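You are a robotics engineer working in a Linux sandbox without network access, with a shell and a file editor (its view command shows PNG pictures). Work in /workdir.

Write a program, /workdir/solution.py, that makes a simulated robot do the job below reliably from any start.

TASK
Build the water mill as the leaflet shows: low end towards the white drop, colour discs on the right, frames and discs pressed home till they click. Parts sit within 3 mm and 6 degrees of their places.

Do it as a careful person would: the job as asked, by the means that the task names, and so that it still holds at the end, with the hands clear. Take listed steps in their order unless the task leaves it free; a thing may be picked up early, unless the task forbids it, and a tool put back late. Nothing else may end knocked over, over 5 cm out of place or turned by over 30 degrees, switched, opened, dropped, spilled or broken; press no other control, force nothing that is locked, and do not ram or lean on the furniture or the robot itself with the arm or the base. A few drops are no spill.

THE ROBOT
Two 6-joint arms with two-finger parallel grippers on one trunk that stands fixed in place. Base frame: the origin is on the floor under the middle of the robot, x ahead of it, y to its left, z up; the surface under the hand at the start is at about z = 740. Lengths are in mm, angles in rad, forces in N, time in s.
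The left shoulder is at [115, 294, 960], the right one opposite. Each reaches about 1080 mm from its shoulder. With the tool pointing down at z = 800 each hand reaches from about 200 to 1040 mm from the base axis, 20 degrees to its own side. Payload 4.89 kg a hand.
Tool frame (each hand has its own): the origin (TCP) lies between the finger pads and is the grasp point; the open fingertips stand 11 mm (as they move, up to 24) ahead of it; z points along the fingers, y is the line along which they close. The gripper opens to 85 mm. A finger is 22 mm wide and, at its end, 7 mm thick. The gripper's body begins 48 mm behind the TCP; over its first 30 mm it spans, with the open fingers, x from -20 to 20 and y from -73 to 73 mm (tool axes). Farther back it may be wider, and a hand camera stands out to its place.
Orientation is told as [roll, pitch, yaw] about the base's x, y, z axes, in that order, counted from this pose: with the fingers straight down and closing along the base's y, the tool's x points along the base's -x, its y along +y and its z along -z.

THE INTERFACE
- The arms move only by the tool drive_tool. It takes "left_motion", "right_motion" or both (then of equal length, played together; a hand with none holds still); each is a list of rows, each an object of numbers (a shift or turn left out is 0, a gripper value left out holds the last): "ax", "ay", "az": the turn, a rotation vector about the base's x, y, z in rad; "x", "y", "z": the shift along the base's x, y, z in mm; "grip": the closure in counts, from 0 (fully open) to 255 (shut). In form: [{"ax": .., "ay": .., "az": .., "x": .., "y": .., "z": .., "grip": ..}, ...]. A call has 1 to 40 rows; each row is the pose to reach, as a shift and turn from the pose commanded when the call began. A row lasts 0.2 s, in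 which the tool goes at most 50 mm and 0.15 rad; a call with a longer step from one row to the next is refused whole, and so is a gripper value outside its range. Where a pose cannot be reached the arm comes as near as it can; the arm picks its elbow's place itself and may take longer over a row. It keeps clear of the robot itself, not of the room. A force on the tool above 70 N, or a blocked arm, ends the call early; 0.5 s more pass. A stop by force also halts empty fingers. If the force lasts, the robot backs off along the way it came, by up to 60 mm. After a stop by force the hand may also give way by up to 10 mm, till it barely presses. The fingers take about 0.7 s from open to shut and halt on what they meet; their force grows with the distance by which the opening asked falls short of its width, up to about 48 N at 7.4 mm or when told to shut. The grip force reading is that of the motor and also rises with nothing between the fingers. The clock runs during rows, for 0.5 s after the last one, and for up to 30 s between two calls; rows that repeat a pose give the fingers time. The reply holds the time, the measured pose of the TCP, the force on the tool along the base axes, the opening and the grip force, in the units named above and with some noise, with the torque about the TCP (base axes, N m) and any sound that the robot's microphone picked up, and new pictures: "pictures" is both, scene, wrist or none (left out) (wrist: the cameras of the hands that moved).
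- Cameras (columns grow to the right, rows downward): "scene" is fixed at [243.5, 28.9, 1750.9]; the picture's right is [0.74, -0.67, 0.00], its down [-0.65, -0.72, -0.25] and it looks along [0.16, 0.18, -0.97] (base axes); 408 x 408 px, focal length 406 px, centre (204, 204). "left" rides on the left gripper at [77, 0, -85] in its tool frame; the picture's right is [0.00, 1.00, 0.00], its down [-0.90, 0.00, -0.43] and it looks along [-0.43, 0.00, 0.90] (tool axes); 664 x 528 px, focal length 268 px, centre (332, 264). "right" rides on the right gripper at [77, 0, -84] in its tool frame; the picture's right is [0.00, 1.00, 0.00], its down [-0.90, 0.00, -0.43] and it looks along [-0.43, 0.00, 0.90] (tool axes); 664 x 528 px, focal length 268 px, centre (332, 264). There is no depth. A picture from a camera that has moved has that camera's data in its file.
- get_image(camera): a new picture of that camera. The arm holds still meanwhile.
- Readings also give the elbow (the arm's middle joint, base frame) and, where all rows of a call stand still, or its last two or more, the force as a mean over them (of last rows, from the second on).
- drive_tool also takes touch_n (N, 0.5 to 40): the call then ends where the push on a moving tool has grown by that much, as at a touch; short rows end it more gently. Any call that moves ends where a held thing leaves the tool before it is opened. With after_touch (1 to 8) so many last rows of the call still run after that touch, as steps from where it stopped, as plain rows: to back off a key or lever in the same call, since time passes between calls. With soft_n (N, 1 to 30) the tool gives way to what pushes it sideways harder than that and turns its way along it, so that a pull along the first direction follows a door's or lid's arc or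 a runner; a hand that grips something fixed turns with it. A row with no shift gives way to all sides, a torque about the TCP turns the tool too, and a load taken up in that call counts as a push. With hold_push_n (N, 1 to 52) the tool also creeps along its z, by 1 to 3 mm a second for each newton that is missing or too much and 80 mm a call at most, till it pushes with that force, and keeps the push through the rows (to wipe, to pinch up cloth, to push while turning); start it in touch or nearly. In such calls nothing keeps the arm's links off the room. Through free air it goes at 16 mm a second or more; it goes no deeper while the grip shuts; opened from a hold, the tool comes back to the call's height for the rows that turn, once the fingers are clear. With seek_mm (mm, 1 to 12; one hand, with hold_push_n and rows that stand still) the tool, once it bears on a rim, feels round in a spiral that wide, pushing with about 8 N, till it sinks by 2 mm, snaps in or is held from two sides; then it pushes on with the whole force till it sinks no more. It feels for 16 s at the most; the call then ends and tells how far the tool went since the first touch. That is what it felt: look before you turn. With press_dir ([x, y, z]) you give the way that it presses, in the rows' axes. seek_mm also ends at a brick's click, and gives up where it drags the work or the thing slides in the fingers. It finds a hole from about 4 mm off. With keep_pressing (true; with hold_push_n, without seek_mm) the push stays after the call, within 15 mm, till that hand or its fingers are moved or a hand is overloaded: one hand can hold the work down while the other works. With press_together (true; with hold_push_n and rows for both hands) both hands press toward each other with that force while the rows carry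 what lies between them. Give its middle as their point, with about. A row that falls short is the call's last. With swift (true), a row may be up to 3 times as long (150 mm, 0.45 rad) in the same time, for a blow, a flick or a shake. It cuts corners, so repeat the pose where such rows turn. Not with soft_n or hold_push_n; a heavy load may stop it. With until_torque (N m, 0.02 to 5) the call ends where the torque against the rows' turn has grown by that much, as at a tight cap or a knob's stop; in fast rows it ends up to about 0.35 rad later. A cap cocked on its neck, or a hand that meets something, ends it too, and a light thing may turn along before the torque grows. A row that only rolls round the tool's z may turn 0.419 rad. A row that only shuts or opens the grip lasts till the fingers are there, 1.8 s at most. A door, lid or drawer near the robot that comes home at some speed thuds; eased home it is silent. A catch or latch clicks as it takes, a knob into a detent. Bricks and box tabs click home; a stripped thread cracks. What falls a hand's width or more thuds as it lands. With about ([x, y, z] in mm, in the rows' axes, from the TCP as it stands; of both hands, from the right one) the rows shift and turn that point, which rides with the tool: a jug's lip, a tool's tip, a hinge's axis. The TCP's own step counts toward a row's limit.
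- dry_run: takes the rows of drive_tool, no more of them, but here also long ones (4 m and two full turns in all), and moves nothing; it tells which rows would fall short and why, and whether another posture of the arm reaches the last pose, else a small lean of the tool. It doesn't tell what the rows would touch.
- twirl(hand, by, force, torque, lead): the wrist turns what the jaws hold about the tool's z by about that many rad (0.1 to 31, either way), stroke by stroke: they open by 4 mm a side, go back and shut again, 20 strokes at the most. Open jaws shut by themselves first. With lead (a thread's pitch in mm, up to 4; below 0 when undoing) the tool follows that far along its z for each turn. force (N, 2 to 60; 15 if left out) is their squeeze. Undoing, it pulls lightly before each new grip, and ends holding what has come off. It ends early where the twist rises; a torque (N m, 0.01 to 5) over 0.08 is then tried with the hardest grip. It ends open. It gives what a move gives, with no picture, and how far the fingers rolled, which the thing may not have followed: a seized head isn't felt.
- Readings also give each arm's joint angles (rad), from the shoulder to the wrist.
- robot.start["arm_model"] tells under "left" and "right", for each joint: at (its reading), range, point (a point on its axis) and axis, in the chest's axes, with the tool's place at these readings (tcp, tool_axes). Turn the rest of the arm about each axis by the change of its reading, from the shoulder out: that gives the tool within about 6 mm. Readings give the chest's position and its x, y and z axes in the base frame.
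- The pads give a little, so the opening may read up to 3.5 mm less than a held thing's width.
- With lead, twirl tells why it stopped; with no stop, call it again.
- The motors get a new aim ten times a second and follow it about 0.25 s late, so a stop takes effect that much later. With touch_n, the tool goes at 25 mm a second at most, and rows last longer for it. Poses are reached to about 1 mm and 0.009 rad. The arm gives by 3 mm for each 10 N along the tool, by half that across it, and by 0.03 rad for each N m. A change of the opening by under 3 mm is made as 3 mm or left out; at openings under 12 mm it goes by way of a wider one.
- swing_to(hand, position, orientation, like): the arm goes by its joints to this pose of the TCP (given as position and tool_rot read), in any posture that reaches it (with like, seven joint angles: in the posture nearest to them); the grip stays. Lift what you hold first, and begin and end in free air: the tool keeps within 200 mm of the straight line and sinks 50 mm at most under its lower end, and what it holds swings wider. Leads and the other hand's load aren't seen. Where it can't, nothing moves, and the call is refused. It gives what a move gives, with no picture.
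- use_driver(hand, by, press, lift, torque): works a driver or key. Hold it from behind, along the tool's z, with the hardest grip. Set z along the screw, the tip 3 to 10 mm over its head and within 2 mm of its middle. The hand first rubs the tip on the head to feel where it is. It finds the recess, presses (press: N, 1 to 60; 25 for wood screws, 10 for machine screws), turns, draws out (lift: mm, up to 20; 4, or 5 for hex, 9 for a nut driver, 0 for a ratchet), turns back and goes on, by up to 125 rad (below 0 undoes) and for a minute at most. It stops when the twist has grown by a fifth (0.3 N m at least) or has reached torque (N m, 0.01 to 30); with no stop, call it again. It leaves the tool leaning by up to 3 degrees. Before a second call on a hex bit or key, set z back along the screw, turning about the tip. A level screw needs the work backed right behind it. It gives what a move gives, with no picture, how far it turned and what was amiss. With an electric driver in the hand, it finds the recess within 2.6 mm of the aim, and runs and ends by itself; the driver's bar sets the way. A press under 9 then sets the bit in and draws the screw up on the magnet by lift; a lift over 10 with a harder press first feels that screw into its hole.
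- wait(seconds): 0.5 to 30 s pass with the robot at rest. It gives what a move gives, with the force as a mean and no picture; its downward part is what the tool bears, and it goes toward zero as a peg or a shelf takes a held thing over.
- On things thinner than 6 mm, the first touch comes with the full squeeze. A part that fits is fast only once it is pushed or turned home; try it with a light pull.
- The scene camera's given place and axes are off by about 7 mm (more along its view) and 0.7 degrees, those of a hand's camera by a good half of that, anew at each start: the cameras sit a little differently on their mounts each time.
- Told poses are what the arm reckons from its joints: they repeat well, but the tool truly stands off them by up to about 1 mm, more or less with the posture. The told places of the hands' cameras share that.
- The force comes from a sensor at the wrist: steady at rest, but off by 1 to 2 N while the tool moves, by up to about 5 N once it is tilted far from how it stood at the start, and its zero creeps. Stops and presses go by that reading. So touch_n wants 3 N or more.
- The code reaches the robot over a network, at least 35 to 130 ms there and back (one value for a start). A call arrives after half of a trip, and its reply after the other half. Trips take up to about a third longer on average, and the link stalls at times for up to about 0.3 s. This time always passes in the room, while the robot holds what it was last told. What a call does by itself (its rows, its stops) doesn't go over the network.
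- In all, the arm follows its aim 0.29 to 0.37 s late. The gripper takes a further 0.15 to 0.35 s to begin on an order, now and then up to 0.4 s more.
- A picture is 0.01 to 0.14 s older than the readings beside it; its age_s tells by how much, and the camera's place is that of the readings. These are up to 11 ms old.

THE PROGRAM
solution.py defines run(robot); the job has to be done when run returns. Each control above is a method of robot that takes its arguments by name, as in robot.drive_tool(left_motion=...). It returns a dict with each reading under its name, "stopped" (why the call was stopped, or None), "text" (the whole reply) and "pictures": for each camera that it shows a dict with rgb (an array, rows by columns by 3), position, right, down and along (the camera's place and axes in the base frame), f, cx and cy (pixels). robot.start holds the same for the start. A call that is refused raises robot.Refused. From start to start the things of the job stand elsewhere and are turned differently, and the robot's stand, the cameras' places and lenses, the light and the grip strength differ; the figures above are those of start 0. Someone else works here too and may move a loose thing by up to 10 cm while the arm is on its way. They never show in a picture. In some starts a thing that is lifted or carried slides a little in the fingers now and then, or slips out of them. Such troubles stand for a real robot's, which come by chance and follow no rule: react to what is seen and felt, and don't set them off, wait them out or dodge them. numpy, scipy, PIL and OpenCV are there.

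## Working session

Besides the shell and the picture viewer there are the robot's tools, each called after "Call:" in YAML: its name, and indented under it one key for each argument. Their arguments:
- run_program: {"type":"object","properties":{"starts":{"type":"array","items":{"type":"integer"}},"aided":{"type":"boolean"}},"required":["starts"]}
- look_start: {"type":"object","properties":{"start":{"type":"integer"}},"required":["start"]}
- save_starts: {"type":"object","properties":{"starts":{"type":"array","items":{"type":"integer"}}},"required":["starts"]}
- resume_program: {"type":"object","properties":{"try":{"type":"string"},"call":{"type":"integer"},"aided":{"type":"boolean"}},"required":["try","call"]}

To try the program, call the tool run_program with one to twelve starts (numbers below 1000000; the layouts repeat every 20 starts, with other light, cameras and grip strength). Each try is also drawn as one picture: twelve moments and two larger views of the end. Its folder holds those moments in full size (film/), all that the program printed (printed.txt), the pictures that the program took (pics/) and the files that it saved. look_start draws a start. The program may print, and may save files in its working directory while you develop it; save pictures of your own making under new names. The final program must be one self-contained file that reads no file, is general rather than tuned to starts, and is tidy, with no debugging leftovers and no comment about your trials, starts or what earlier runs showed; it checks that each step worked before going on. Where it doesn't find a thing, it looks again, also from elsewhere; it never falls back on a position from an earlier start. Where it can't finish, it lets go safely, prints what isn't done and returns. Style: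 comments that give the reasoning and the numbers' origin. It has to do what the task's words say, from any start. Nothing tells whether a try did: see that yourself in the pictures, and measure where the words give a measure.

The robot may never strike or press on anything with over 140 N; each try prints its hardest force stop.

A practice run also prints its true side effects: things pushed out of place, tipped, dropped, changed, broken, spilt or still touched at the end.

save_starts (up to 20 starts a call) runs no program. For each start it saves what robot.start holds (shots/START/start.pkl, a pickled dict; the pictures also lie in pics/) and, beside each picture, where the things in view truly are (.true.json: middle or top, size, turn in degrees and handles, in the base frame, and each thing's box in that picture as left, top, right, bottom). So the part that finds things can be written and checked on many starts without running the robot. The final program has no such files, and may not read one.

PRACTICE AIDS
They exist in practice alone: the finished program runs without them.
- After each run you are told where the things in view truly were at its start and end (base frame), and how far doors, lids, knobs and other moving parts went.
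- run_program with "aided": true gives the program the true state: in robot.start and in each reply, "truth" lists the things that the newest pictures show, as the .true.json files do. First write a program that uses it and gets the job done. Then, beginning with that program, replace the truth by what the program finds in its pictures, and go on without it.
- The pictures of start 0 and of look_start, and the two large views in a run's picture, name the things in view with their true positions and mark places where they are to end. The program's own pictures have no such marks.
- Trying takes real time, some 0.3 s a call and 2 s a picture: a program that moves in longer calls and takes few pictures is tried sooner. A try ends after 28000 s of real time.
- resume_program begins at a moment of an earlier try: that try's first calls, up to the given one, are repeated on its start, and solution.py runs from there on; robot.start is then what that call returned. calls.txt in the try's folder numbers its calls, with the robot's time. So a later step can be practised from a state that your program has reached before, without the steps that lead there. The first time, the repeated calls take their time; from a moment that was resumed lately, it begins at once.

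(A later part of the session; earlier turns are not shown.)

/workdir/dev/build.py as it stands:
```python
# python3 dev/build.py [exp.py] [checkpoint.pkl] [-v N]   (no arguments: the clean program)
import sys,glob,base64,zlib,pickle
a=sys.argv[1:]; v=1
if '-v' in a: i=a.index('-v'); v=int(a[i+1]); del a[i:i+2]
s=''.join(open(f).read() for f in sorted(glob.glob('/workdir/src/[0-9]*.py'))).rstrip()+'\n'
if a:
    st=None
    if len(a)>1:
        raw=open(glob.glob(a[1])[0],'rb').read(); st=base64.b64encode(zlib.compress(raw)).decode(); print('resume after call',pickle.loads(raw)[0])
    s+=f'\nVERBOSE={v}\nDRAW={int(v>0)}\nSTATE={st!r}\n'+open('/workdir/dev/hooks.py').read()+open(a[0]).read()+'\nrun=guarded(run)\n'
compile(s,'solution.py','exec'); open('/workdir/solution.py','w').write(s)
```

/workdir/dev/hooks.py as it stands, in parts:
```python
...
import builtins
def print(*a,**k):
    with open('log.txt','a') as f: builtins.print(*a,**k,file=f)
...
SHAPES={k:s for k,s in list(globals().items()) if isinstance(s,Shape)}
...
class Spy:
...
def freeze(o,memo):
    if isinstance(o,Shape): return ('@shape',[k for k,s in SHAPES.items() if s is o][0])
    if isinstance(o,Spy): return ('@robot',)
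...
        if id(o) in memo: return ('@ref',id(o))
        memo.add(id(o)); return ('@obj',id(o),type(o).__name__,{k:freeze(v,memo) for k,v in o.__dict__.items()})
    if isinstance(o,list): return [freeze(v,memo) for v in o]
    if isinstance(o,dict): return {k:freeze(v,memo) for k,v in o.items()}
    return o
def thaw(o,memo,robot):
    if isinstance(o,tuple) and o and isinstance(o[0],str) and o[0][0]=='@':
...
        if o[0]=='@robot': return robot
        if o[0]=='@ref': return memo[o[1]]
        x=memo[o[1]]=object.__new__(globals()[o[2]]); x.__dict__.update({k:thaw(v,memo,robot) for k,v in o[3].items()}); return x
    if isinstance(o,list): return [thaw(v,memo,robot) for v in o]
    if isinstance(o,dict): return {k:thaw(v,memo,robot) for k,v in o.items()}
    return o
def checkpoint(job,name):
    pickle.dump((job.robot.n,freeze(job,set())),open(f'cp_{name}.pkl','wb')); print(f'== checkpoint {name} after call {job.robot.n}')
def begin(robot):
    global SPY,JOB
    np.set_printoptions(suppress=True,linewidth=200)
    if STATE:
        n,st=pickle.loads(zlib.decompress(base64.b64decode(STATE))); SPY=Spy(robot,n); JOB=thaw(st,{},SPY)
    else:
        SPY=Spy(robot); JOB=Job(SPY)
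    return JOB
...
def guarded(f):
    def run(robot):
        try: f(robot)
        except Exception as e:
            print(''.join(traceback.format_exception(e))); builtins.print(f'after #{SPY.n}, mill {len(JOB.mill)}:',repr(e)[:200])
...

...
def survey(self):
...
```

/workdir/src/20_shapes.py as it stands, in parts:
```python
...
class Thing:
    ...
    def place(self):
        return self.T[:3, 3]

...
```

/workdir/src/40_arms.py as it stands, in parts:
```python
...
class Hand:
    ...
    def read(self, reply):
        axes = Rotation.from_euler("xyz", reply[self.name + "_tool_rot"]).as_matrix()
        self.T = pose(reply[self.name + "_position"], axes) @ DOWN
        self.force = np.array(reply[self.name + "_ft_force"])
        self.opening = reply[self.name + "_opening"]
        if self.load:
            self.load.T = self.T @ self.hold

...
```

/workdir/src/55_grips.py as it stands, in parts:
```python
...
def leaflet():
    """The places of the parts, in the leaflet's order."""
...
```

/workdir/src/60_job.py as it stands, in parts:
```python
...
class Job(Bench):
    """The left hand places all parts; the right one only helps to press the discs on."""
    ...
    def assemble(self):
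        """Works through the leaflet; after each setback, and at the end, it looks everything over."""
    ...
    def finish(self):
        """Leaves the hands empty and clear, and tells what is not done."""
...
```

```bash
cd /workdir && python3 - <<'E'
import re
s=open('dev/hooks.py').read()
s=s.replace("""    if type(o).__name__ in ('Thing','Hand','Job','Grip'):
        if id(o) in memo: return ('@ref',id(o))
        memo.add(id(o)); return ('@obj',id(o),type(o).__name__,{k:freeze(v,memo) for k,v in o.__dict__.items()})""",
"""    if type(o).__name__=='Place': return ('@place',o.name,freeze(o.thing,memo),o.clicked,o.presses)
    if type(o).__name__ in ('Thing','Hand','Job'):
        if id(o) in memo: return ('@ref',id(o))
        memo.add(id(o)); return ('@obj',id(o),type(o).__name__,{k:freeze(v,memo) for k,v in o.__dict__.items()})""")
s=s.replace("""        if o[0]=='@shape': return SHAPES.get(o[1]) or SHAPES[o[1].upper()]""",
"""        if o[0]=='@shape': return SHAPES.get(o[1]) or SHAPES[o[1].upper().replace('RACKED_','')]
        if o[0]=='@place':
            if 'L' not in memo: memo['L']={p.name:p for p in leaflet()}
            p=memo['L'][o[1]]; p.thing,p.clicked,p.presses=thaw(o[2],memo,robot),o[3],o[4]; return p""")
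s=s.replace("""def print(*a,**k):
    with open('log.txt','a') as f: builtins.print(*a,**k,file=f)""",
"""def print(*a,**k):
    with open('log.txt','a') as f: builtins.print(*a,**k,file=f)
    if a and isinstance(a[0],str) and a[0].startswith(('Setback','Not ','The mill','INJECT')): builtins.print(f'#{SPY.n}',*a)""")
s+='''
_build,_survey=Job.build,Job.survey
def build(self,place):
    checkpoint(self,f'{SPY.n:03d}'); print('=====',place.name,f'cpu {time.process_time():.0f}'); return _build(self,place)
def survey(self):
    if not getattr(self,'was_surveyed',False): _survey(self); self.was_surveyed=True
Job.build,Job.survey=build,survey
def whole(j):
    try: j.assemble()
    finally: j.finish()
'''
open('dev/hooks.py','w').write(s)
open('dev/x3.py','w').write('''def run(robot):
    whole(begin(robot))
''')
E
python3 dev/build.py dev/x3.py
```

```text
(no output)
```

Call:
run_program:
  starts: [14,15,16,17]

```text
start 14: the program ran to its end; ended at 416 s after 247 calls; force stops 0; side effects: none; picture: runs/023_start14/film.png
truly, at the start (base frame, mm): mill basin middle [735.0, 357.0, 753.0], turned -93.0 degrees; paddle wheel middle [769.0, 92.0, 787.0], turned 95.0 degrees; paddle wheel middle [669.0, 90.0, 787.0], turned 95.0 degrees; yellow bridge middle [751.0, 548.0, 773.0], turned -1.0 degrees; orange hopper middle [570.0, 161.0, 784.0], turned -89.0 degrees; hopper strainer middle [575.0, 31.0, 763.0], turned -86.0 degrees; side frame middle [755.0, 704.0, 836.0], turned -91.0 degrees; colour disc middle [612.0, 669.0, 753.0], turned -66.0 degrees; side frame middle [754.0, 647.0, 836.0], turned -91.0 degrees; colour disc middle [611.0, 569.0, 753.0], turned -41.0 degrees; wheel tray middle [676.0, 98.0, 753.0], turned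 -89.0 degrees; mini oven door middle [777.0, -361.0, 1053.0], turned to -0.0 degrees (shut 0.0, open 88.0)
truly, at the end (base frame, mm): mill basin middle [736.0, 356.0, 753.0], turned -92.0 degrees; paddle wheel middle [766.0, 348.0, 891.0], turned -2.0 degrees; paddle wheel middle [695.0, 350.0, 816.0], turned -2.0 degrees; yellow bridge middle [768.0, 356.0, 936.0], turned -92.0 degrees; orange hopper middle [743.0, 357.0, 982.0], turned 88.0 degrees; hopper strainer middle [744.0, 356.0, 1020.0], turned -92.0 degrees; side frame middle [749.0, 408.0, 835.0], turned -92.0 degrees; colour disc middle [763.0, 284.0, 891.0], turned 178.0 degrees; side frame middle [746.0, 304.0, 835.0], turned -92.0 degrees; colour disc middle [693.0, 286.0, 816.0], turned 178.0 degrees
truly, parts that move: mini oven door turns from 0 (shut) to 88 (open) degrees: -0 at the start, -0 to -0 on the way, -0 at the end
#247 The mill is built.

start 15: the program ran to its end; ended at 448 s after 269 calls; force stops 0; side effects: none; picture: runs/023_start15/film.png
truly, at the start (base frame, mm): mill basin middle [687.0, 301.0, 753.0], turned -83.0 degrees; paddle wheel middle [714.0, 22.0, 787.0], turned 94.0 degrees; paddle wheel middle [614.0, 21.0, 787.0], turned 94.0 degrees; yellow bridge middle [716.0, 510.0, 773.0], turned 3.0 degrees; orange hopper middle [516.0, 93.0, 784.0], turned -89.0 degrees; hopper strainer middle [520.0, -37.0, 763.0], turned -86.0 degrees; side frame middle [708.0, 666.0, 836.0], turned -87.0 degrees; colour disc middle [569.0, 620.0, 753.0], turned -62.0 degrees; side frame middle [712.0, 609.0, 836.0], turned -87.0 degrees; colour disc middle [575.0, 521.0, 753.0], turned -37.0 degrees; wheel tray middle [622.0, 29.0, 753.0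], turned -89.0 degrees; frame tray middle [667.0, 571.0, 752.0], turned -87.0 degrees
truly, at the end (base frame, mm): mill basin middle [686.0, 303.0, 753.0], turned -84.0 degrees; paddle wheel middle [717.0, 299.0, 891.0], turned -174.0 degrees; paddle wheel middle [647.0, 291.0, 816.0], turned 7.0 degrees; yellow bridge middle [719.0, 307.0, 936.0], turned -84.0 degrees; orange hopper middle [694.0, 305.0, 982.0], turned 96.0 degrees; hopper strainer middle [695.0, 305.0, 1020.0], turned -84.0 degrees; side frame middle [692.0, 356.0, 835.0], turned -84.0 degrees; colour disc middle [723.0, 235.0, 891.0], turned -174.0 degrees; side frame middle [704.0, 253.0, 835.0], turned -84.0 degrees; colour disc middle [654.0, 227.0, 816.0], turned -173.0 degrees; mini oven door middle [727.0, -411.0, 1053.0], turned to -0.0 degrees (shut 0.0, open 88.0)
truly, parts that move: mini oven door turns from 0 (shut) to 88 (open) degrees: -0 at the start, -0 to -0 on the way, -0 at the end
#23 Setback: the frame has left the fingers.
#269 The mill is built.

start 16: the program ran to its end; ended at 396 s after 239 calls; force stops 0; side effects: none; picture: runs/023_start16/film.png
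truly, at the start (base frame, mm): mill basin middle [555.0, 205.0, 753.0], turned -87.0 degrees; paddle wheel middle [658.0, -64.0, 787.0], turned 98.0 degrees; paddle wheel middle [558.0, -71.0, 787.0], turned 98.0 degrees; yellow bridge middle [608.0, 407.0, 773.0], turned 0.0 degrees; orange hopper middle [456.0, -6.0, 784.0], turned -86.0 degrees; hopper strainer middle [467.0, -135.0, 763.0], turned -83.0 degrees; side frame middle [611.0, 563.0, 836.0], turned -90.0 degrees; colour disc middle [469.0, 527.0, 753.0], turned -65.0 degrees; side frame middle [611.0, 506.0, 836.0], turned -90.0 degrees; colour disc middle [468.0, 427.0, 753.0], turned -40.0 degrees; wheel tray middle [565.0, -63.0, 753.0], turned -86.0 degrees; frame tray middle [563.0, 471.0, 752.0], turned -90.0 degrees
truly, at the end (base frame, mm): mill basin middle [556.0, 206.0, 753.0], turned -88.0 degrees; paddle wheel middle [585.0, 198.0, 891.0], turned 2.0 degrees; paddle wheel middle [515.0, 196.0, 816.0], turned 2.0 degrees; yellow bridge middle [588.0, 207.0, 936.0], turned -88.0 degrees; orange hopper middle [563.0, 207.0, 982.0], turned 92.0 degrees; hopper strainer middle [564.0, 206.0, 1020.0], turned -88.0 degrees; side frame middle [566.0, 258.0, 835.0], turned -88.0 degrees; colour disc middle [588.0, 134.0, 891.0], turned -178.0 degrees; side frame middle [570.0, 154.0, 835.0], turned -88.0 degrees; colour disc middle [518.0, 131.0, 816.0], turned -178.0 degrees; mini oven door middle [627.0, -511.0, 1053.0], turned to -0.0 degrees (shut 0.0, open 88.0)
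truly, parts that move: mini oven door turns from 0 (shut) to 88 (open) degrees: -0 at the start, -0 to -0 on the way, -0 at the end
#239 The mill is built.

start 17: the program ran to its end; ended at 417 s after 296 calls; force stops 0; side effects: none; picture: runs/023_start17/film.png
truly, at the start (base frame, mm): mill basin middle [418.0, 255.0, 753.0], turned -90.0 degrees; paddle wheel middle [503.0, -18.0, 787.0], turned 90.0 degrees; paddle wheel middle [404.0, -12.0, 787.0], turned 90.0 degrees; yellow bridge middle [456.0, 465.0, 773.0], turned 7.0 degrees; orange hopper middle [311.0, 66.0, 784.0], turned -93.0 degrees; hopper strainer middle [305.0, -64.0, 763.0], turned -90.0 degrees; side frame middle [440.0, 620.0, 836.0], turned -83.0 degrees; colour disc middle [303.0, 567.0, 753.0], turned -58.0 degrees; side frame middle [447.0, 564.0, 836.0], turned -83.0 degrees; colour disc middle [315.0, 468.0, 753.0], turned -33.0 degrees; frame tray middle [404.0, 524.0, 752.0], turned -83.0 degrees; wheel tray middle [412.0, -5.0, 753.0], turned -93.0 degrees; water mill leaflet middle [724.0, 327.0, 873.0], turned -84.0 degrees
truly, at the end (base frame, mm): mill basin middle [418.0, 255.0, 753.0], turned -90.0 degrees; paddle wheel middle [503.0, -18.0, 787.0], turned 90.0 degrees; paddle wheel middle [404.0, -12.0, 787.0], turned 90.0 degrees; yellow bridge middle [456.0, 465.0, 773.0], turned 7.0 degrees; orange hopper middle [311.0, 66.0, 784.0], turned -93.0 degrees; hopper strainer middle [305.0, -64.0, 763.0], turned -90.0 degrees; side frame middle [331.0, 600.0, 770.0], turned -4.0 degrees; colour disc middle [287.0, 501.0, 753.0], turned -9.0 degrees; side frame middle [430.0, 203.0, 835.0], turned -90.0 degrees; colour disc middle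 [331.0, 447.0, 753.0], turned -38.0 degrees; mini oven door middle [477.0, -461.0, 1053.0], turned to -0.0 degrees (shut 0.0, open 88.0); frame tray middle [404.0, 524.0, 752.0], turned -83.0 degrees; top drawer middle [526.0, -521.0, 787.0], slid to 0.0 (shut 0.0, open 475.0)
truly, parts that move: mini oven door turns from 0 (shut) to 88 (open) degrees: -0 at the start, -0 to -0 on the way, -0 at the end; top drawer slides from 0 (shut) to 475 (open) mm: 0 at the start, 0 to 0 on the way, 0 at the end
#42 Setback: the frame has left the fingers.
#69 Setback: the frame has left the fingers.
#131 Setback: the second frame is not to be seen.
#150 Setback: the second frame is not to be seen.
#168 Setback: the second frame is not to be seen.
#186 Setback: the second frame is not to be seen.
#204 Setback: the second frame is not to be seen.
#222 Setback: the second frame is not to be seen.
#240 Setback: the second frame is not to be seen.
#258 Setback: the second frame is not to be seen.
#276 Setback: the second frame is not to be seen.
#294 Setback: the second frame is not to be seen.
#296 Not done: the second frame is not in its place; the lower wheel is not in its place; the upper wheel is not in its place; the lower disc is not in its place; the upper disc is not in its place; the bridge is not in its place; the hopper is not in its place; the strainer is not in its place.
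```

View /workdir/runs/023_start17/film.png

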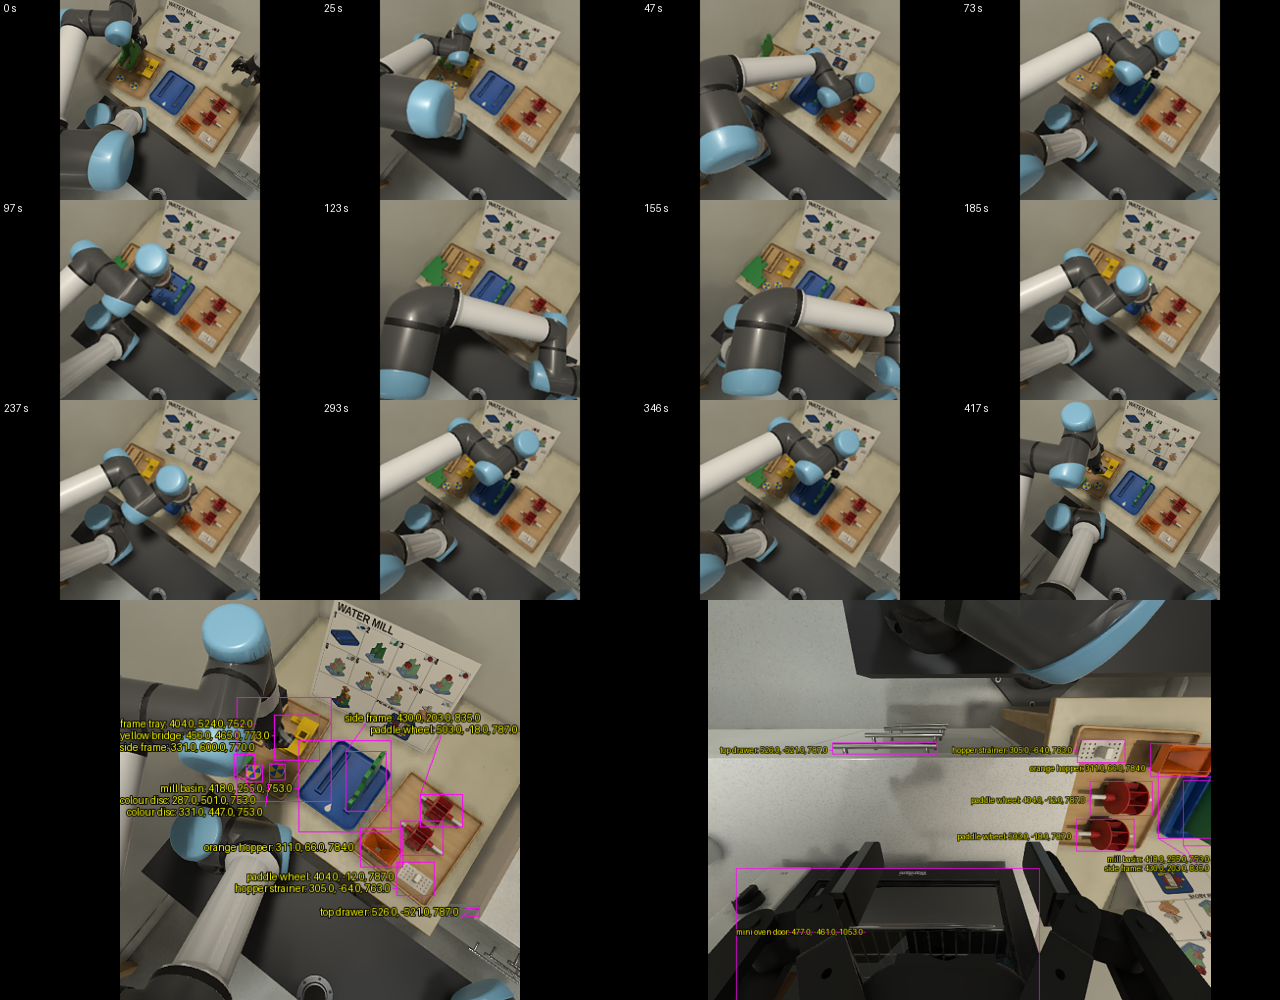

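```bash
cd /workdir && cut -c1-230 runs/023_start17/log.txt | sed -n 28,190p
```

```text
   search wheel [(0.79, [505.0, -9.0, 786.0], -2), (0.66, [505.0, -9.0, 786.0], 177)]
   search strainer [(1.0, [307.0, -64.0, 745.0], 0), (1.0, [307.0, -64.0, 745.0], 0), (0.4, [285.0, -64.0, 745.0], 0)]
   fit hopper sup 0.98 n 105 dx [ 0.41 -0.51 -0.44] [0.06 0.07 0.01] -> [311.2  65.3 747.6] [ 0.06  0.07 -3.9 ]
   fit wheel sup 0.90 n 247 dx [ 0.45 -0.5  -0.38] [ 0.09 -0.    0.03] -> [405.6  -5.  786.6] [ 0.09 -0.   -2.37]
   fit wheel sup 0.79 n 248 dx [ 0.34 -0.35 -0.48] [ 0.11 -0.    0.06] -> [505.7  -9.7 786.5] [ 0.11 -0.   -2.41]
   fit strainer sup 0.99 n 70 dx [ 0.68 -1.63  0.07] [-0.02 -0.    0.01] -> [307.5 -65.4 745.1] [-0.02 -0.   -0.07]
== checkpoint 014 after call 14
===== first frame cpu 8
#16 t21.4 l 7r g166  p[443.6, 555.3, 968.8] F[-0.2, -0.5, -0.4] M[0.11, -0.04, -0.01] o29.4  
#17 look left
   fit frame sup 0.94 n 225 dx [ 2.44 -1.68 -0.25] [-0.02  0.02  0.62] -> [446.5 564.2 748.8] [-0.02  0.02  6.96]
#18 t22.8 l 2r  p[445.9, 553.8, 958.2] F[0.1, 0.1, 0.1] M[-0.01, 0.01, 0.03] o29.4  
#19 t24.8 l 7r {'touch_n': 8} p[446.0, 553.9, 923.3] F[-0.3, 0.4, 0.3] M[-0.05, -0.06, 0.01] o29.4  
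#20 t26.5 l 2r g255  p[446.0, 553.8, 923.4] F[-0.6, 0.3, -0.1] M[-0.01, -0.07, 0.0] o26.4  
#21 t28.2 l 5r  p[445.9, 554.2, 948.8] F[0.2, 0.4, -1.9] M[0.02, 0.04, 0.03] o26.4  
#23 t33.0 l 19r  p[429.3, 193.3, 958.4] F[-0.1, 0.4, -1.2] M[-0.01, 0.01, 0.02] o26.0  
#24 look left
   fit frame sup 0.95 n 260 dx [0.62 0.11 2.91] [-2.22  0.69  0.99] -> [423.  201.7 780.8] [-0.84  2.6   0.58]
   fit basin sup 0.80 n 315 dx [-1.18 -0.28 -0.37] [-0.07  0.01  0.3 ] -> [417.2 255.3 739.6] [-0.07  0.01  0.64]
#25 t34.4 l 2r  p[428.1, 192.5, 947.1] F[-0.1, 0.3, -0.4] M[-0.05, -0.01, 0.01] o26.0  
#26 look left
   fit frame sup 0.97 n 260 dx [-0.42  0.01  0.29] [-0.02  0.04 -0.  ] -> [429.4 203.4 769.4] [-0.21  0.14  0.69]
   fit basin sup 0.78 n 348 dx [-0.05  0.43 -0.37] [-0.11 -0.03 -0.25] -> [417.1 255.7 739.6] [-0.11 -0.03  0.39]
#27 t35.8 l 2r  p[428.2, 192.5, 944.6] F[-0.1, 0.2, -1.3] M[0.01, -0.03, 0.0] o26.0  
#28 t40.1 l 19r {'touch_n': 5} p[427.8, 192.4, 926.4] F[0.2, 0.4, 0.1] M[0.0, 0.0, 0.02] o26.0 stopped in row 19 (left hand): the force on the tool changed by as much as was asked; the commanded pose now l 
#29 look left
   fit frame sup 0.96 n 192 dx [ 0.21 -0.03 -0.39] [-0.03 -0.27  0.03] -> [429.2 203.8 749.1] [0.06 0.13 0.2 ]
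   fit basin sup 0.72 n 360 dx [ 0.26 -0.32 -0.33] [-0.13 -0.   -0.22] -> [417.4 255.4 739.7] [-0.13 -0.    0.17]
#30 t42.4 l 7r  p[428.3, 192.5, 926.3] F[-1.3, -0.2, 13.3] M[0.04, 0.08, 0.03] o26.0  
#31 t44.5 l 7r  p[428.2, 192.4, 925.4] F[-2.9, -2.8, 21.3] M[0.11, 0.17, 0.08] o26.0  {'heard': 'snap'}
#32 t46.6 l 7r  p[428.1, 192.6, 925.6] F[-0.5, -0.1, -2.3] M[0.07, -0.06, 0.06] o26.0  
#33 t48.3 l 2r g166  p[428.0, 192.6, 926.6] F[-0.2, 0.1, -0.5] M[0.05, -0.04, -0.01] o30.1  
#34 t50.0 l 5r  p[427.8, 192.7, 971.3] F[0.2, 0.4, -0.6] M[0.02, 0.01, 0.01] o30.1  
#35 look left
   fit frame sup 0.95 n 224 dx [-0.18  0.15  0.1 ] [0.42 0.05 0.07] -> [429.3 204.2 747.9] [0.29 0.05 0.24]
   fit basin sup 0.81 n 339 dx [-0.47  0.15 -0.43] [-0.11 -0.01  0.34] -> [416.9 255.5 739.6] [-0.11 -0.01  0.51]
== checkpoint 035 after call 35
===== second frame cpu 9
#37 t53.2 l 10r g166  p[436.6, 610.6, 968.7] F[0.0, -0.2, -0.7] M[0.08, 0.0, 0.03] o30.1  
#38 look left
   fit frame sup 0.92 n 226 dx [ 2.58 -0.14 -0.35] [-0.04 -0.01  0.43] -> [440.2 621.  748.7] [-0.04 -0.01  7.12]
#39 t54.5 l 2r  p[439.7, 609.9, 958.1] F[-0.2, 0.3, -0.2] M[-0.02, -0.03, 0.0] o30.1  
#40 t56.6 l 7r {'touch_n': 8} p[439.7, 610.1, 923.7] F[0.1, 0.2, -0.1] M[-0.01, 0.0, 0.02] o30.1  
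#41 t58.1 l 2r g255  p[439.7, 610.1, 923.8] F[-0.3, 0.3, 0.2] M[-0.01, -0.09, 0.01] o26.4  
#42 t59.5 l 5r  p[440.3, 610.4, 948.8] F[-0.1, -0.1, -0.5] M[0.06, 0.0, 0.0] o0.0 stopped in row 5 (left hand): the held thing left the tool; the commanded pose is now the measured one 
Setback: the frame has left the fingers.
#44 t62.8 r 12r  p[290.0, -379.9, 1119.6] F[0.3, -0.1, 0.2] M[0.02, 0.04, 0.02] o85.2  
#46 t66.5 l 14r  p[309.9, 255.1, 1110.1] F[0.6, 0.2, -0.1] M[-0.01, 0.09, -0.01] o0.0  
#47 look left
#49 t68.6 l 6r  p[321.4, 152.7, 1071.8] F[0.2, 0.1, 0.7] M[0.0, 0.06, -0.01] o0.0  
#50 look left
#52 t73.1 l 17r  p[417.5, 287.4, 1052.5] F[-0.2, 0.0, -0.2] M[0.01, -0.03, 0.0] o0.0  
#53 look left
   fit basin sup 0.87 n 1940 dx [ 1.39  0.08 -1.71] [ 0.21  0.13 -0.15] -> [418.3 255.6 738.3] [0.21 0.13 0.36]
#55 t76.3 l 9r  p[490.5, 617.9, 980.1] F[0.7, -0.7, -0.8] M[0.14, 0.09, 0.04] o0.0  
#56 look left
#58 t79.4 l 10r  p[456.1, 611.0, 974.3] F[0.1, -0.2, 0.0] M[0.05, 0.01, 0.01] o0.0  
#59 look left
   search frame [(0.25, [487.0, 641.0, 749.0], -121), (0.23, [473.0, 649.0, 749.0], -134), (0.17, [469.0, 650.0, 749.0], -113)]
   fit frame sup 0.15 n 381 dx [ 5.8   3.71 -1.83] [-1.06  3.2   0.59] -> [433.8 602.5 887.8] [ 158.76   28.58 -166.2 ]
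   fit frame sup 0.80 n 352 dx [-4.82 -2.43 13.75] [-9.08  6.67 -8.35] -> [438.8 620.5 748.2] [0.26 0.17 7.25]
   fit frame sup 0.22 n 392 dx [-1.55  1.64 10.09] [0.86 2.14 0.33] -> [454.5 658.2 755.2] [ 18.79 -18.06  24.81]
   fit frame sup 0.18 n 384 dx [2.01 0.52 5.55] [ 0.27  1.2  -0.62] -> [463.9 650.2 763.7] [ 15.26 -28.3   18.34]
   fit frame sup 0.24 n 458 dx [-8.82  7.15 -6.3 ] [-5.86 -2.43  0.47] -> [410.4 594.7 881.4] [145.53  56.6  172.45]
   fit frame sup 0.18 n 300 dx [ 2.04 -1.02  3.  ] [ 2.31  1.06 -2.44] -> [413.2 603.7 884.7] [ 173.42   31.63 -171.6 ]
   fit frame sup 0.83 n 506 dx [-0.55 -0.21  1.11] [-0.34  0.15 -0.37] -> [429.9 202.9 747.2] [-0.13  0.28 -0.01]
   fit basin sup 0.89 n 1430 dx [ 0.09  0.06 -1.63] [-0.03  0.31  0.08] -> [418.4 255.7 738.4] [-0.03  0.31  0.44]
   fit bridge sup 0.89 n 870 dx [ 0.08  0.16 -0.2 ] [-0.1  -0.25  0.04] -> [454.2 466.2 744.8] [-0.1  -0.25 96.9 ]
   fit disc sup 0.67 n 181 dx [ 0.61 -0.61 -0.06] [-0.02  0.02 -6.81] -> [313.2 468.9 744.9] [-0.02  0.02 -1.01]
   fit disc sup 0.78 n 175 dx [-0.78  2.22  0.02] [ 0.01 -0.    3.73] -> [300.4 567.4 745. ] [ 0.01 -0.    5.96]
   fit hopper sup 0.93 n 210 dx [-0.32  1.08 -0.63] [0.   0.12 0.64] -> [311.   66.4 747.4] [ 0.    0.12 -3.26]
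   fit wheel sup 0.86 n 492 dx [-0.1   1.11 -0.7 ] [ 0.22 -0.   -0.05] -> [405.6  -3.9 786.3] [ 0.22 -0.   -2.42]
   fit wheel sup 0.74 n 435 dx [-0.3   1.45 -0.59] [0.19 0.   0.24] -> [505.4  -8.3 786.4] [ 0.19  0.   -2.17]
   fit strainer sup 0.98 n 139 dx [-0.2   2.    0.09] [-0.02 -0.01  0.15] -> [307.3 -63.4 745.1] [-0.02 -0.01  0.08]
   fit frame sup 0.87 n 299 dx [-2.61  1.84 -0.74] [-0.17  0.17  0.12] -> [435.8 621.7 747.5] [0.09 0.34 7.37]
== checkpoint 059 after call 59
===== second frame cpu 13
#61 t84.8 l 11r g166  p[436.9, 610.8, 967.4] F[0.1, -0.1, -0.5] M[0.07, 0.04, 0.02] o30.1  
#62 look left
   fit frame sup 0.94 n 216 dx [ 2.45 -1.25  0.64] [-0.38 -0.28 -0.24] -> [438.9 620.2 748.1] [-0.29  0.06  7.13]
#63 t86.3 l 2r  p[438.2, 611.0, 957.8] F[0.0, 0.4, -0.1] M[-0.05, 0.01, 0.02] o30.1  
#64 t88.4 l 7r {'touch_n': 8} p[438.4, 610.8, 923.0] F[-0.9, 0.3, 1.7] M[-0.06, -0.05, 0.01] o30.1  
#65 t89.9 l 2r g255  p[438.5, 610.7, 923.2] F[0.7, 0.2, 0.2] M[0.0, -0.05, 0.0] o26.4  
#66 t91.6 l 5r  p[438.2, 610.9, 947.2] F[-0.1, 0.4, -1.7] M[0.0, -0.01, 0.0] o26.4  
#67 look left
   fit frame sup 0.90 n 257 dx [-0.34  0.7  -0.84] [ 0.06 -0.17 -0.45] -> [438.5 620.9 773. ] [-0.12 -0.19  7.52]
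   fit basin sup 0.00 n 0 dx [0. 0. 0.] [0. 0. 0.] -> [418.4 255.7 740. ] [0.   0.   0.44]
#69 t93.6 l 17r  p[438.3, 608.1, 987.4] F[0.1, 0.2, -0.9] M[0.04, 0.04, 0.02] o0.0 stopped in row 5 (left hand): the held thing left the tool; the commanded pose is now the measured one 
Setback: the frame has left the fingers.
#71 t97.2 l 14r  p[311.9, 255.7, 1108.4] F[0.4, 0.0, 0.2] M[0.03, 0.08, 0.0] o0.0  
#72 look left
#74 t99.4 l 6r  p[322.5, 152.8, 1071.4] F[-0.3, -0.2, 0.7] M[0.05, 0.0, 0.01] o0.0  
#75 look left
#77 t103.8 l 17r  p[418.6, 287.8, 1051.3] F[-0.6, -0.1, -0.2] M[0.03, -0.08, -0.02] o0.0  
#78 look left
   fit basin sup 0.86 n 1928 dx [-0.14  0.05 -1.66] [ 0.21  0.15 -0.08] -> [418.2 255.7 738.3] [0.21 0.15 0.37]
#80 t108.5 l 16r  p[266.4, 576.7, 989.6] F[-0.4, -0.3, 0.2] M[0.05, -0.05, 0.0] o0.0  
#81 look left
#83 t112.8 l 16r  p[302.7, 531.0, 980.2] F[-0.7, 0.2, -0.5] M[0.01, -0.09, -0.03] o0.0  
#84 look left
#86 t115.0 l 6r  p[356.2, 550.8, 980.0] F[-0.2, 0.5, -0.7] M[-0.05, 0.0, 0.05] o0.0  
#87 look left
   search frame [(0.15, [294.0, 615.0, 749.0], 161), (0.12, [295.0, 610.0, 749.0], -142), (0.09, [292.0, 595.0, 749.0], -155)]
   fit frame sup 0.30 n 467 dx [ 8.24 -2.68 -4.88] [ 3.   -5.54  1.15] -> [269.4 569.5 802. ] [-171.75  -55.2    27.97]
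   fit frame sup 0.31 n 474 dx [  3.94  -5.92 -12.06] [ 2.23  5.6  -5.31] -> [276.6 566.2 815.6] [-175.63  -45.4    40.33]
   fit frame sup 0.30 n 387 dx [ -9.32 -13.   -13.13] [7.59 4.13 8.34] -> [354.5 699.2 685. ] [ 65.71 -41.17 -18.91]
   fit frame sup 0.28 n 433 dx [-4.61  1.57 -3.09] [ 1.2  -1.78 -3.99] -> [344.9 637.4 810.8] [-168.87   40.76   52.12]
   fit frame sup 0.18 n 414 dx [ -1.11 -13.4   -9.81] [-1.72 12.17 -6.39] -> [354.9 643.5 810. ] [-162.53   49.12   57.33]
   fit frame sup 0.23 n 407 dx [ -7.26  -1.84 -20.88] [2.52 9.03 7.89] -> [272.3 566.5 806.5] [ 168.95   49.79 -148.82]
   fit frame sup 0.84 n 507 dx [-0.57 -0.19  1.39] [-0.31  0.11 -0.29] -> [429.9 203.1 747.5] [-0.1   0.26  0.07]
   fit basin sup 0.88 n 1417 dx [ 0.08  0.06 -1.63] [-0.03  0.29  0.06] -> [418.3 255.8 738.4] [-0.03  0.29  0.43]
   fit bridge sup 0.88 n 864 dx [ 0.06  0.02 -0.22] [-0.09 -0.21  0.  ] -> [454.1 466.3 744.8] [-0.09 -0.21 96.9 ]
   fit disc sup 0.20 n 181 dx [-2.25 -4.83 -0.06] [0.02 0.01 5.94] -> [310.9 464.2 744.9] [0.02 0.01 4.93]
   fit disc sup 0.06 n 176 dx [  5.05 -13.11  -0.03] [0.   0.   0.01] -> [306.8 554.9 745. ] [0.   0.   5.97]
   fit hopper sup 0.93 n 210 dx [ 0.04  0.25 -0.55] [ 0.01  0.13 -0.12] -> [311.1  66.6 747.5] [ 0.01  0.13 -3.38]
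   fit wheel sup 0.84 n 492 dx [ 0.07  0.49 -0.69] [ 0.24 -0.    0.1 ] -> [405.7  -3.4 786.3] [ 0.24 -0.   -2.32]
   fit wheel sup 0.77 n 436 dx [ 0.24  0.23 -0.64] [ 0.19  0.   -0.11] -> [505.7  -8.  786.4] [ 0.19  0.   -2.28]
   fit strainer sup 0.98 n 139 dx [0.21 0.42 0.08] [-0.01 -0.   -0.05] -> [307.5 -62.9 745.1] [-0.01 -0.    0.03]
#89 t122.7 l 17r  p[239.0, -167.6, 974.9] F[-0.5, 0.1, -0.2] M[-0.01, -0.06, 0.01] o0.0  
#90 look left
#92 t125.9 l 11r  p[264.4, -188.5, 975.2] F[-0.2, 0.6, -0.4] M[-0.08, -0.02, 0.0] o0.0  
#93 look left
#95 t130.9 l 20r  p[270.9, -112.1, 901.3] F[0.5, -0.6, 0.9] M[0.14, 0.07, 0.01] o0.0  
#96 t131.8 l 1r  p[271.0, -112.2, 901.4] F[0.6, -0.6, 0.5] M[0.11, 0.06, 0.01] o0.0  
#97 look left
#99 t135.8 l 14r  p[314.4, 458.1, 900.9] F[-0.4, -0.1, -0.4] M[0.04, -0.04, -0.01] o0.0  
#100 look left
#102 t139.4 l 13r  p[306.1, 522.6, 907.3] F[0.4, -0.2, 0.3] M[0.05, 0.05, -0.01] o0.0  
#103 look left
#105 t144.4 l 20r  p[304.3, 476.3, 906.2] F[0.3, 0.4, -0.4] M[-0.04, 0.06, 0.04] o0.0  
#106 t145.5 l 2r  p[304.0, 473.9, 906.4] F[-0.1, 0.4, -0.7] M[-0.02, 0.01, 0.03] o0.0  
#107 look left
   search disc [(0.83, [287.0, 503.0, 745.0], -1), (0.79, [287.0, 502.0, 745.0], -7)]
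   fit disc sup 0.52 n 307 dx [ 2.   -1.08 -8.23] [  1.65 -20.13  -0.  ] -> [285.9 505.2 750.4] [  8.11  11.2  -38.08]
   fit disc sup 0.36 n 163 dx [8.7  5.68 1.27] [ 1.21 -6.56  0.  ] -> [288.8 492.3 758.3] [-90.93  52.92  10.42]
   fit disc sup 0.66 n 146 dx [-9.48  0.17  7.61] [ -4.7  -26.09  -0.  ] -> [288.7 495.8 761.3] [-171.57  -32.66   90.52]
   fit disc sup 0.38 n 207 dx [ 7.73 -3.84  2.41] [ 0.29 -4.73 -0.  ] -> [283.8 510.5 765.1] [126.38  61.58  56.04]
   fit disc sup 0.28 n 326 dx [ 0.43 -2.1  -2.87] [ 4.24 -3.86 -0.  ] -> [290.2 504.2 767.2] [ -36.59   47.8  -175.21]
   fit disc sup 0.31 n 179 dx [-10.01  -0.36   2.65] [10.51  7.87 -0.  ] -> [286.8 492.4 764.6] [-84.02 -83.77  -6.57]
   fit disc sup 0.86 n 274 dx [-0.52 -0.67  0.09] [-1.33  0.89 -0.  ] -> [286.5 501.7 744.9] [-1.33  0.9  -0.64]
   fit disc sup 0.77 n 135 dx [ 6.79  3.73 14.93] [ 3.55  8.13 -0.  ] -> [289.4 496.3 761.9] [-169.58   23.12  -36.59]
   fit disc sup 0.32 n 243 dx [ 3.84 -2.4   0.5 ] [-7.44 -6.94 -0.  ] -> [284.9 512.3 761.3] [ 63.68  50.05 -10.82]
   fit disc sup 0.34 n 322 dx [-2.93  1.21 -3.14] [-2.69 10.66  0.  ] -> [284.9 510.2 754.5] [ 13.05 -47.79  86.54]
#109 t151.7 l 17r  p[238.4, -167.1, 975.4] F[0.3, 0.7, 0.5] M[-0.07, 0.04, -0.02] o0.0  
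#110 look left
#112 t155.0 l 11r  p[264.2, -188.1, 975.5] F[-0.2, 0.1, -0.3] M[-0.01, 0.01, 0.0] o0.0  
#113 look left
#115 t160.1 l 20r  p[270.9, -112.2, 900.7] F[0.3, -0.6, 0.4] M[0.12, 0.03, 0.02] o0.0  
#116 t161.0 l 1r  p[270.9, -112.2, 900.8] F[0.3, -0.8, 0.6] M[0.14, 0.03, 0.01] o0.0  
#117 look left
#118 dry left hand would fall short: row 12, 13 (row 12: the arm would meet the robot's body; short by 32.0 mm and 0.052 rad; no clear posture reaches the last pose from here; it does with the tool turned by [-0.262, -0.052, -0.03
#119 dry left hand would fall short: row 16, 17 (row 16: the arm would meet the robot's body; short by 32.0 mm and 0.052 rad; no clear posture reaches the last pose from here; it does with the tool turned by [-0.262, -0.052, -0.03
#120 dry left hand would fall short: row 16, 17, 18, 19, 20 (row 16: the arm would meet the robot's body; short by 32.0 mm and 0.052 rad; no clear posture reaches the last pose from here; it does with the tool turned by [-0.262, -
#121 dry left hand would fall short: row 17, 18, 19, 20, 21 (row 17: the arm would meet the robot's body; short by 32.0 mm and 0.052 rad; no clear posture reaches the last pose from here; it does with the tool turned by [-0.262, -
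#123 t165.1 l 12r  p[296.5, 407.9, 971.4] F[-0.2, -0.6, -0.3] M[0.11, -0.04, 0.01] o0.0  
#124 look left
#126 t169.3 l 16r  p[326.4, 412.6, 906.5] F[0.0, 0.3, -0.4] M[-0.01, -0.01, 0.03] o0.0  
#127 look left
#129 t174.4 l 20r  p[313.0, 463.9, 937.3] F[0.7, -0.7, 0.0] M[0.09, 0.09, -0.01] o0.0  
#130 t176.6 l 7r  p[310.0, 472.6, 906.6] F[0.6, -0.5, 1.0] M[0.11, 0.1, 0.02] o0.0  
#131 look left
   search disc [(0.86, [332.0, 448.0, 745.0], -8), (0.83, [332.0, 448.0, 745.0], 6), (0.81, [332.0, 448.0, 745.0], 3)]
   fit disc sup 0.54 n 173 dx [0.56 1.64 1.48] [12.2   4.86  0.  ] -> [335.2 445.6 763.8] [174.47  26.08 -27.42]
```

```bash
cd /workdir && cut -c1-230 runs/023_start15/log.txt | sed -n 28,100p
```

```text
   search wheel [(0.85, [714.0, 31.0, 786.0], 1), (0.75, [714.0, 31.0, 786.0], -179)]
   search strainer [(1.0, [520.0, -36.0, 745.0], 4), (0.9, [518.0, -7.0, 745.0], 4), (0.86, [519.0, -19.0, 745.0], 4)]
   fit hopper sup 0.94 n 151 dx [-0.21  0.48 -0.21] [-0.01 -0.01  0.08] -> [515.8  93.1 747.8] [  -0.02   -0.01 -179.5 ]
   fit wheel sup 0.89 n 235 dx [ 0.11 -0.18 -0.54] [ 0.1   0.   -0.02] -> [614.3  29.  786.5] [0.1  0.   0.88]
   fit wheel sup 0.84 n 239 dx [ 0.07 -0.2  -0.45] [0.1  0.   0.02] -> [714.4  30.5 786.5] [0.1  0.   1.12]
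   fit strainer sup 0.99 n 102 dx [ 0.16 -1.67  0.2 ] [-0.    0.    0.01] -> [520.  -37.5 745.2] [-0.    0.    3.85]
== checkpoint 014 after call 14
===== first frame cpu 7
#16 t24.5 l 7r g166  p[709.0, 600.1, 967.7] F[0.2, -0.1, 0.6] M[-0.01, 0.04, -0.03] o29.7  
#17 look left
   fit frame sup 0.96 n 226 dx [ 0.67 -1.03 -0.08] [0.02 0.   0.44] -> [710.5 610.1 748.9] [0.02 0.   3.69]
#18 t25.8 l 2r  p[710.3, 599.3, 958.6] F[0.4, 0.7, 0.7] M[-0.1, 0.06, -0.01] o29.7  
#19 t27.9 l 7r {'touch_n': 8} p[710.1, 599.3, 923.7] F[-0.4, 0.1, 1.9] M[-0.06, 0.01, -0.02] o29.7  
#20 t29.4 l 2r g255  p[710.0, 599.2, 923.7] F[-0.1, 0.1, 1.1] M[-0.08, 0.01, -0.03] o26.5  
#21 t31.1 l 5r  p[709.7, 599.3, 948.8] F[0.0, 0.6, -0.7] M[-0.08, 0.01, -0.05] o26.5  
#23 t35.8 l 19r  p[705.0, 241.2, 958.6] F[0.2, 0.8, 1.0] M[-0.12, 0.03, -0.01] o0.0 stopped in row 19 (left hand): the held thing left the tool; the commanded pose is now the measured one 
Setback: the frame has left the fingers.
#25 t39.5 l 14r  p[579.4, 302.0, 1109.9] F[-0.3, 0.6, -0.2] M[-0.06, -0.03, 0.0] o0.0  
#26 look left
#28 t41.6 l 6r  p[590.3, 199.9, 1072.4] F[-0.6, 1.0, -0.2] M[-0.14, -0.08, 0.03] o0.0  
#29 look left
#31 t46.0 l 17r  p[685.7, 334.0, 1052.2] F[-0.2, 0.2, 0.7] M[-0.05, -0.03, -0.06] o0.0  
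#32 look left
   fit basin sup 0.80 n 1733 dx [-0.26  0.84 -1.16] [ 0.03  0.17 -0.2 ] -> [685.7 303.3 738.8] [0.03 0.17 6.91]
#34 t49.6 l 12r  p[648.8, 216.4, 980.8] F[-0.5, 1.2, 0.3] M[-0.16, -0.04, -0.04] o0.0  
#35 look left
#37 t53.1 l 12r  p[731.6, 147.0, 980.2] F[-0.2, 0.3, 0.7] M[-0.08, -0.02, -0.06] o0.0  
#38 look left
#40 t58.2 l 20r  p[690.2, 303.8, 980.2] F[-0.4, -0.1, -0.2] M[0.01, -0.08, 0.09] o0.0  
#41 t59.0 l 1r  p[690.2, 303.6, 980.1] F[-0.6, 0.0, -0.6] M[-0.02, -0.11, 0.09] o0.0  
#42 look left
   search frame [(0.58, [693.0, 254.0, 749.0], 5), (0.5, [687.0, 253.0, 749.0], 6), (0.35, [737.0, 260.0, 749.0], -170)]
   fit frame sup 0.91 n 546 dx [  0.58   2.08 -10.7 ] [-4.68  4.48 -0.82] -> [666.6 247.9 759. ] [0.14 9.13 6.96]
   fit frame sup 0.13 n 605 dx [ 1.88  3.68 -7.79] [-0.87  1.26 -4.51] -> [654.5 246.1 764.6] [  -3.25  -25.66 -170.93]
   fit frame sup 0.08 n 593 dx [-3.17  1.87 -2.4 ] [-1.92  1.69 -0.8 ] -> [651.  250.4 789.2] [  -5.76  -41.67 -168.12]
   fit frame sup 0.17 n 686 dx [ 4.74 -2.61  2.43] [-0.23 -2.61 -0.84] -> [758.7 264.3 868.5] [-85.72  82.36 105.52]
   fit frame sup 0.16 n 626 dx [ 3.21 -5.4  -6.31] [3.61 0.58 0.77] -> [603.6 234.  831.6] [ -65.03  -79.33 -100.62]
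   fit frame sup 0.26 n 607 dx [3.12 3.25 0.97] [ 3.01 -8.51  0.48] -> [692.7 244.6 915.2] [ 174.25   -8.97 -168.1 ]
   fit frame sup 0.91 n 547 dx [-13.75  -2.51   8.53] [-0.43  9.01  1.44] -> [666.6 247.9 758.9] [0.13 9.13 6.96]
   fit frame sup 0.96 n 323 dx [-0.72  0.53 -0.35] [0.12 0.15 0.53] -> [705.7 668.2 748.6] [0.12 0.15 3.97]
   fit bridge sup 0.87 n 840 dx [ 0.43  0.23 -0.44] [-0.1  -0.22 -0.04] -> [714.  512.2 744.6] [-0.1  -0.22 93.75]
   fit disc sup 0.81 n 170 dx [-0.57  1.98 -0.07] [0.01 0.   9.21] -> [566.5 622.1 744.9] [0.01 0.   8.5 ]
   fit disc sup 0.78 n 178 dx [-0.77  0.18 -0.04] [-0.    0.01 -1.96] -> [573.  522.2 745. ] [-0.    0.01 -1.12]
   fit hopper sup 0.90 n 302 dx [ 0.2  -0.77 -0.67] [-0.01 -0.02  0.46] -> [515.6  93.9 747.3] [  -0.01   -0.02 -179.04]
   fit wheel sup 0.89 n 472 dx [-0.25  0.62 -1.06] [0.22 0.   0.03] -> [614.   29.6 785.9] [0.22 0.   0.91]
   fit wheel sup 0.82 n 476 dx [-0.29  0.8  -0.88] [ 0.2  -0.    0.02] -> [714.1  31.2 786.1] [ 0.2  -0.    1.14]
   fit strainer sup 0.99 n 199 dx [-0.26  2.33  0.32] [-0.    0.   -0.06] -> [519.6 -35.2 745.3] [-0.    0.    3.78]
   fit frame sup 0.68 n 537 dx [ 0.55  0.47 -0.71] [-0.23  0.05 -0.16] -> [666.9 248.  758.2] [-0.12  9.18  6.8 ]
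== checkpoint 042 after call 42
===== first frame cpu 11
#44 t66.9 l 20r g166  p[700.3, 245.3, 976.0] F[0.2, 0.6, 0.8] M[-0.11, 0.0, -0.03] o30.0  
#45 t68.0 l 2r g166  p[700.7, 242.2, 975.6] F[0.0, 0.6, 0.6] M[-0.09, -0.03, -0.03] o30.0  
#46 look left
   fit frame sup 0.95 n 247 dx [-0.32  0.16  1.3 ] [ 0.03 -0.07  0.01] -> [666.9 248.2 759.5] [-0.09  9.11  6.8 ]
#47 t69.3 l 2r  p[698.9, 242.0, 966.9] F[0.3, 0.0, 0.8] M[-0.04, 0.02, -0.03] o30.0  
#48 t71.3 l 7r {'touch_n': 8} p[694.2, 241.0, 932.5] F[0.6, 0.3, 0.8] M[-0.06, 0.07, 0.0] o30.0  
#49 t73.0 l 2r g255  p[694.2, 241.0, 932.6] F[0.6, 0.3, 0.9] M[-0.04, 0.05, -0.02] o26.5  
#50 t74.8 l 5r  p[694.0, 241.2, 957.7] F[0.7, 0.6, -1.0] M[-0.06, 0.09, -0.02] o26.5  
#51 look left
   fit frame sup 0.99 n 258 dx [-0.09  0.43 -0.22] [ 0.1   0.04 -0.17] -> [667.1 248.3 784.8] [-0.12  8.84  6.87]
   fit basin sup 0.91 n 284 dx [-0.28  0.23 -0.03] [-0.   -0.05 -0.13] -> [685.4 303.5 740. ] [-0.   -0.05  6.77]
#53 t76.5 l 3r  p[703.2, 242.2, 959.3] F[-0.1, 0.5, -0.1] M[-0.1, 0.0, -0.05] o26.5  
#54 look left
   fit frame sup 0.98 n 257 dx [-0.13  0.26 -0.29] [-0.23 -0.04 -0.02] -> [702.  252.7 784.8] [-0.02  0.23  6.72]
   fit basin sup 0.88 n 311 dx [-0.45 -0.11 -0.21] [-0.05 -0.01  0.07] -> [684.9 303.3 739.8] [-0.05 -0.01  6.85]
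#55 t77.9 l 2r  p[703.4, 242.3, 944.5] F[0.1, 0.5, 0.2] M[-0.11, 0.02, -0.02] o26.5  
#56 look left
   fit frame sup 0.98 n 257 dx [0.36 0.12 0.53] [0.01 0.01 0.02] -> [703.5 252.8 769.4] [-0.03 -0.24  6.72]
   fit basin sup 0.96 n 349 dx [ 0.05 -0.25 -0.12] [ 0.04  0.03 -0.09] -> [685.  303.1 739.9] [0.04 0.03 6.76]
#57 t79.4 l 2r  p[703.4, 242.5, 941.9] F[-0.3, 0.4, 0.2] M[-0.1, -0.04, -0.05] o26.5  
#58 t83.6 l 19r {'touch_n': 5} p[703.4, 241.8, 924.1] F[0.6, 0.9, 1.1] M[-0.08, 0.07, 0.03] o26.5 stopped in row 18 (left hand): the force on the tool changed by as much as was asked; the commanded pose now l 
#59 look left
   fit frame sup 0.98 n 190 dx [ 0.46 -0.14 -0.6 ] [ 0.07 -0.27 -0.09] -> [703.9 252.9 749.4] [ 0.35 -0.34  6.77]
```

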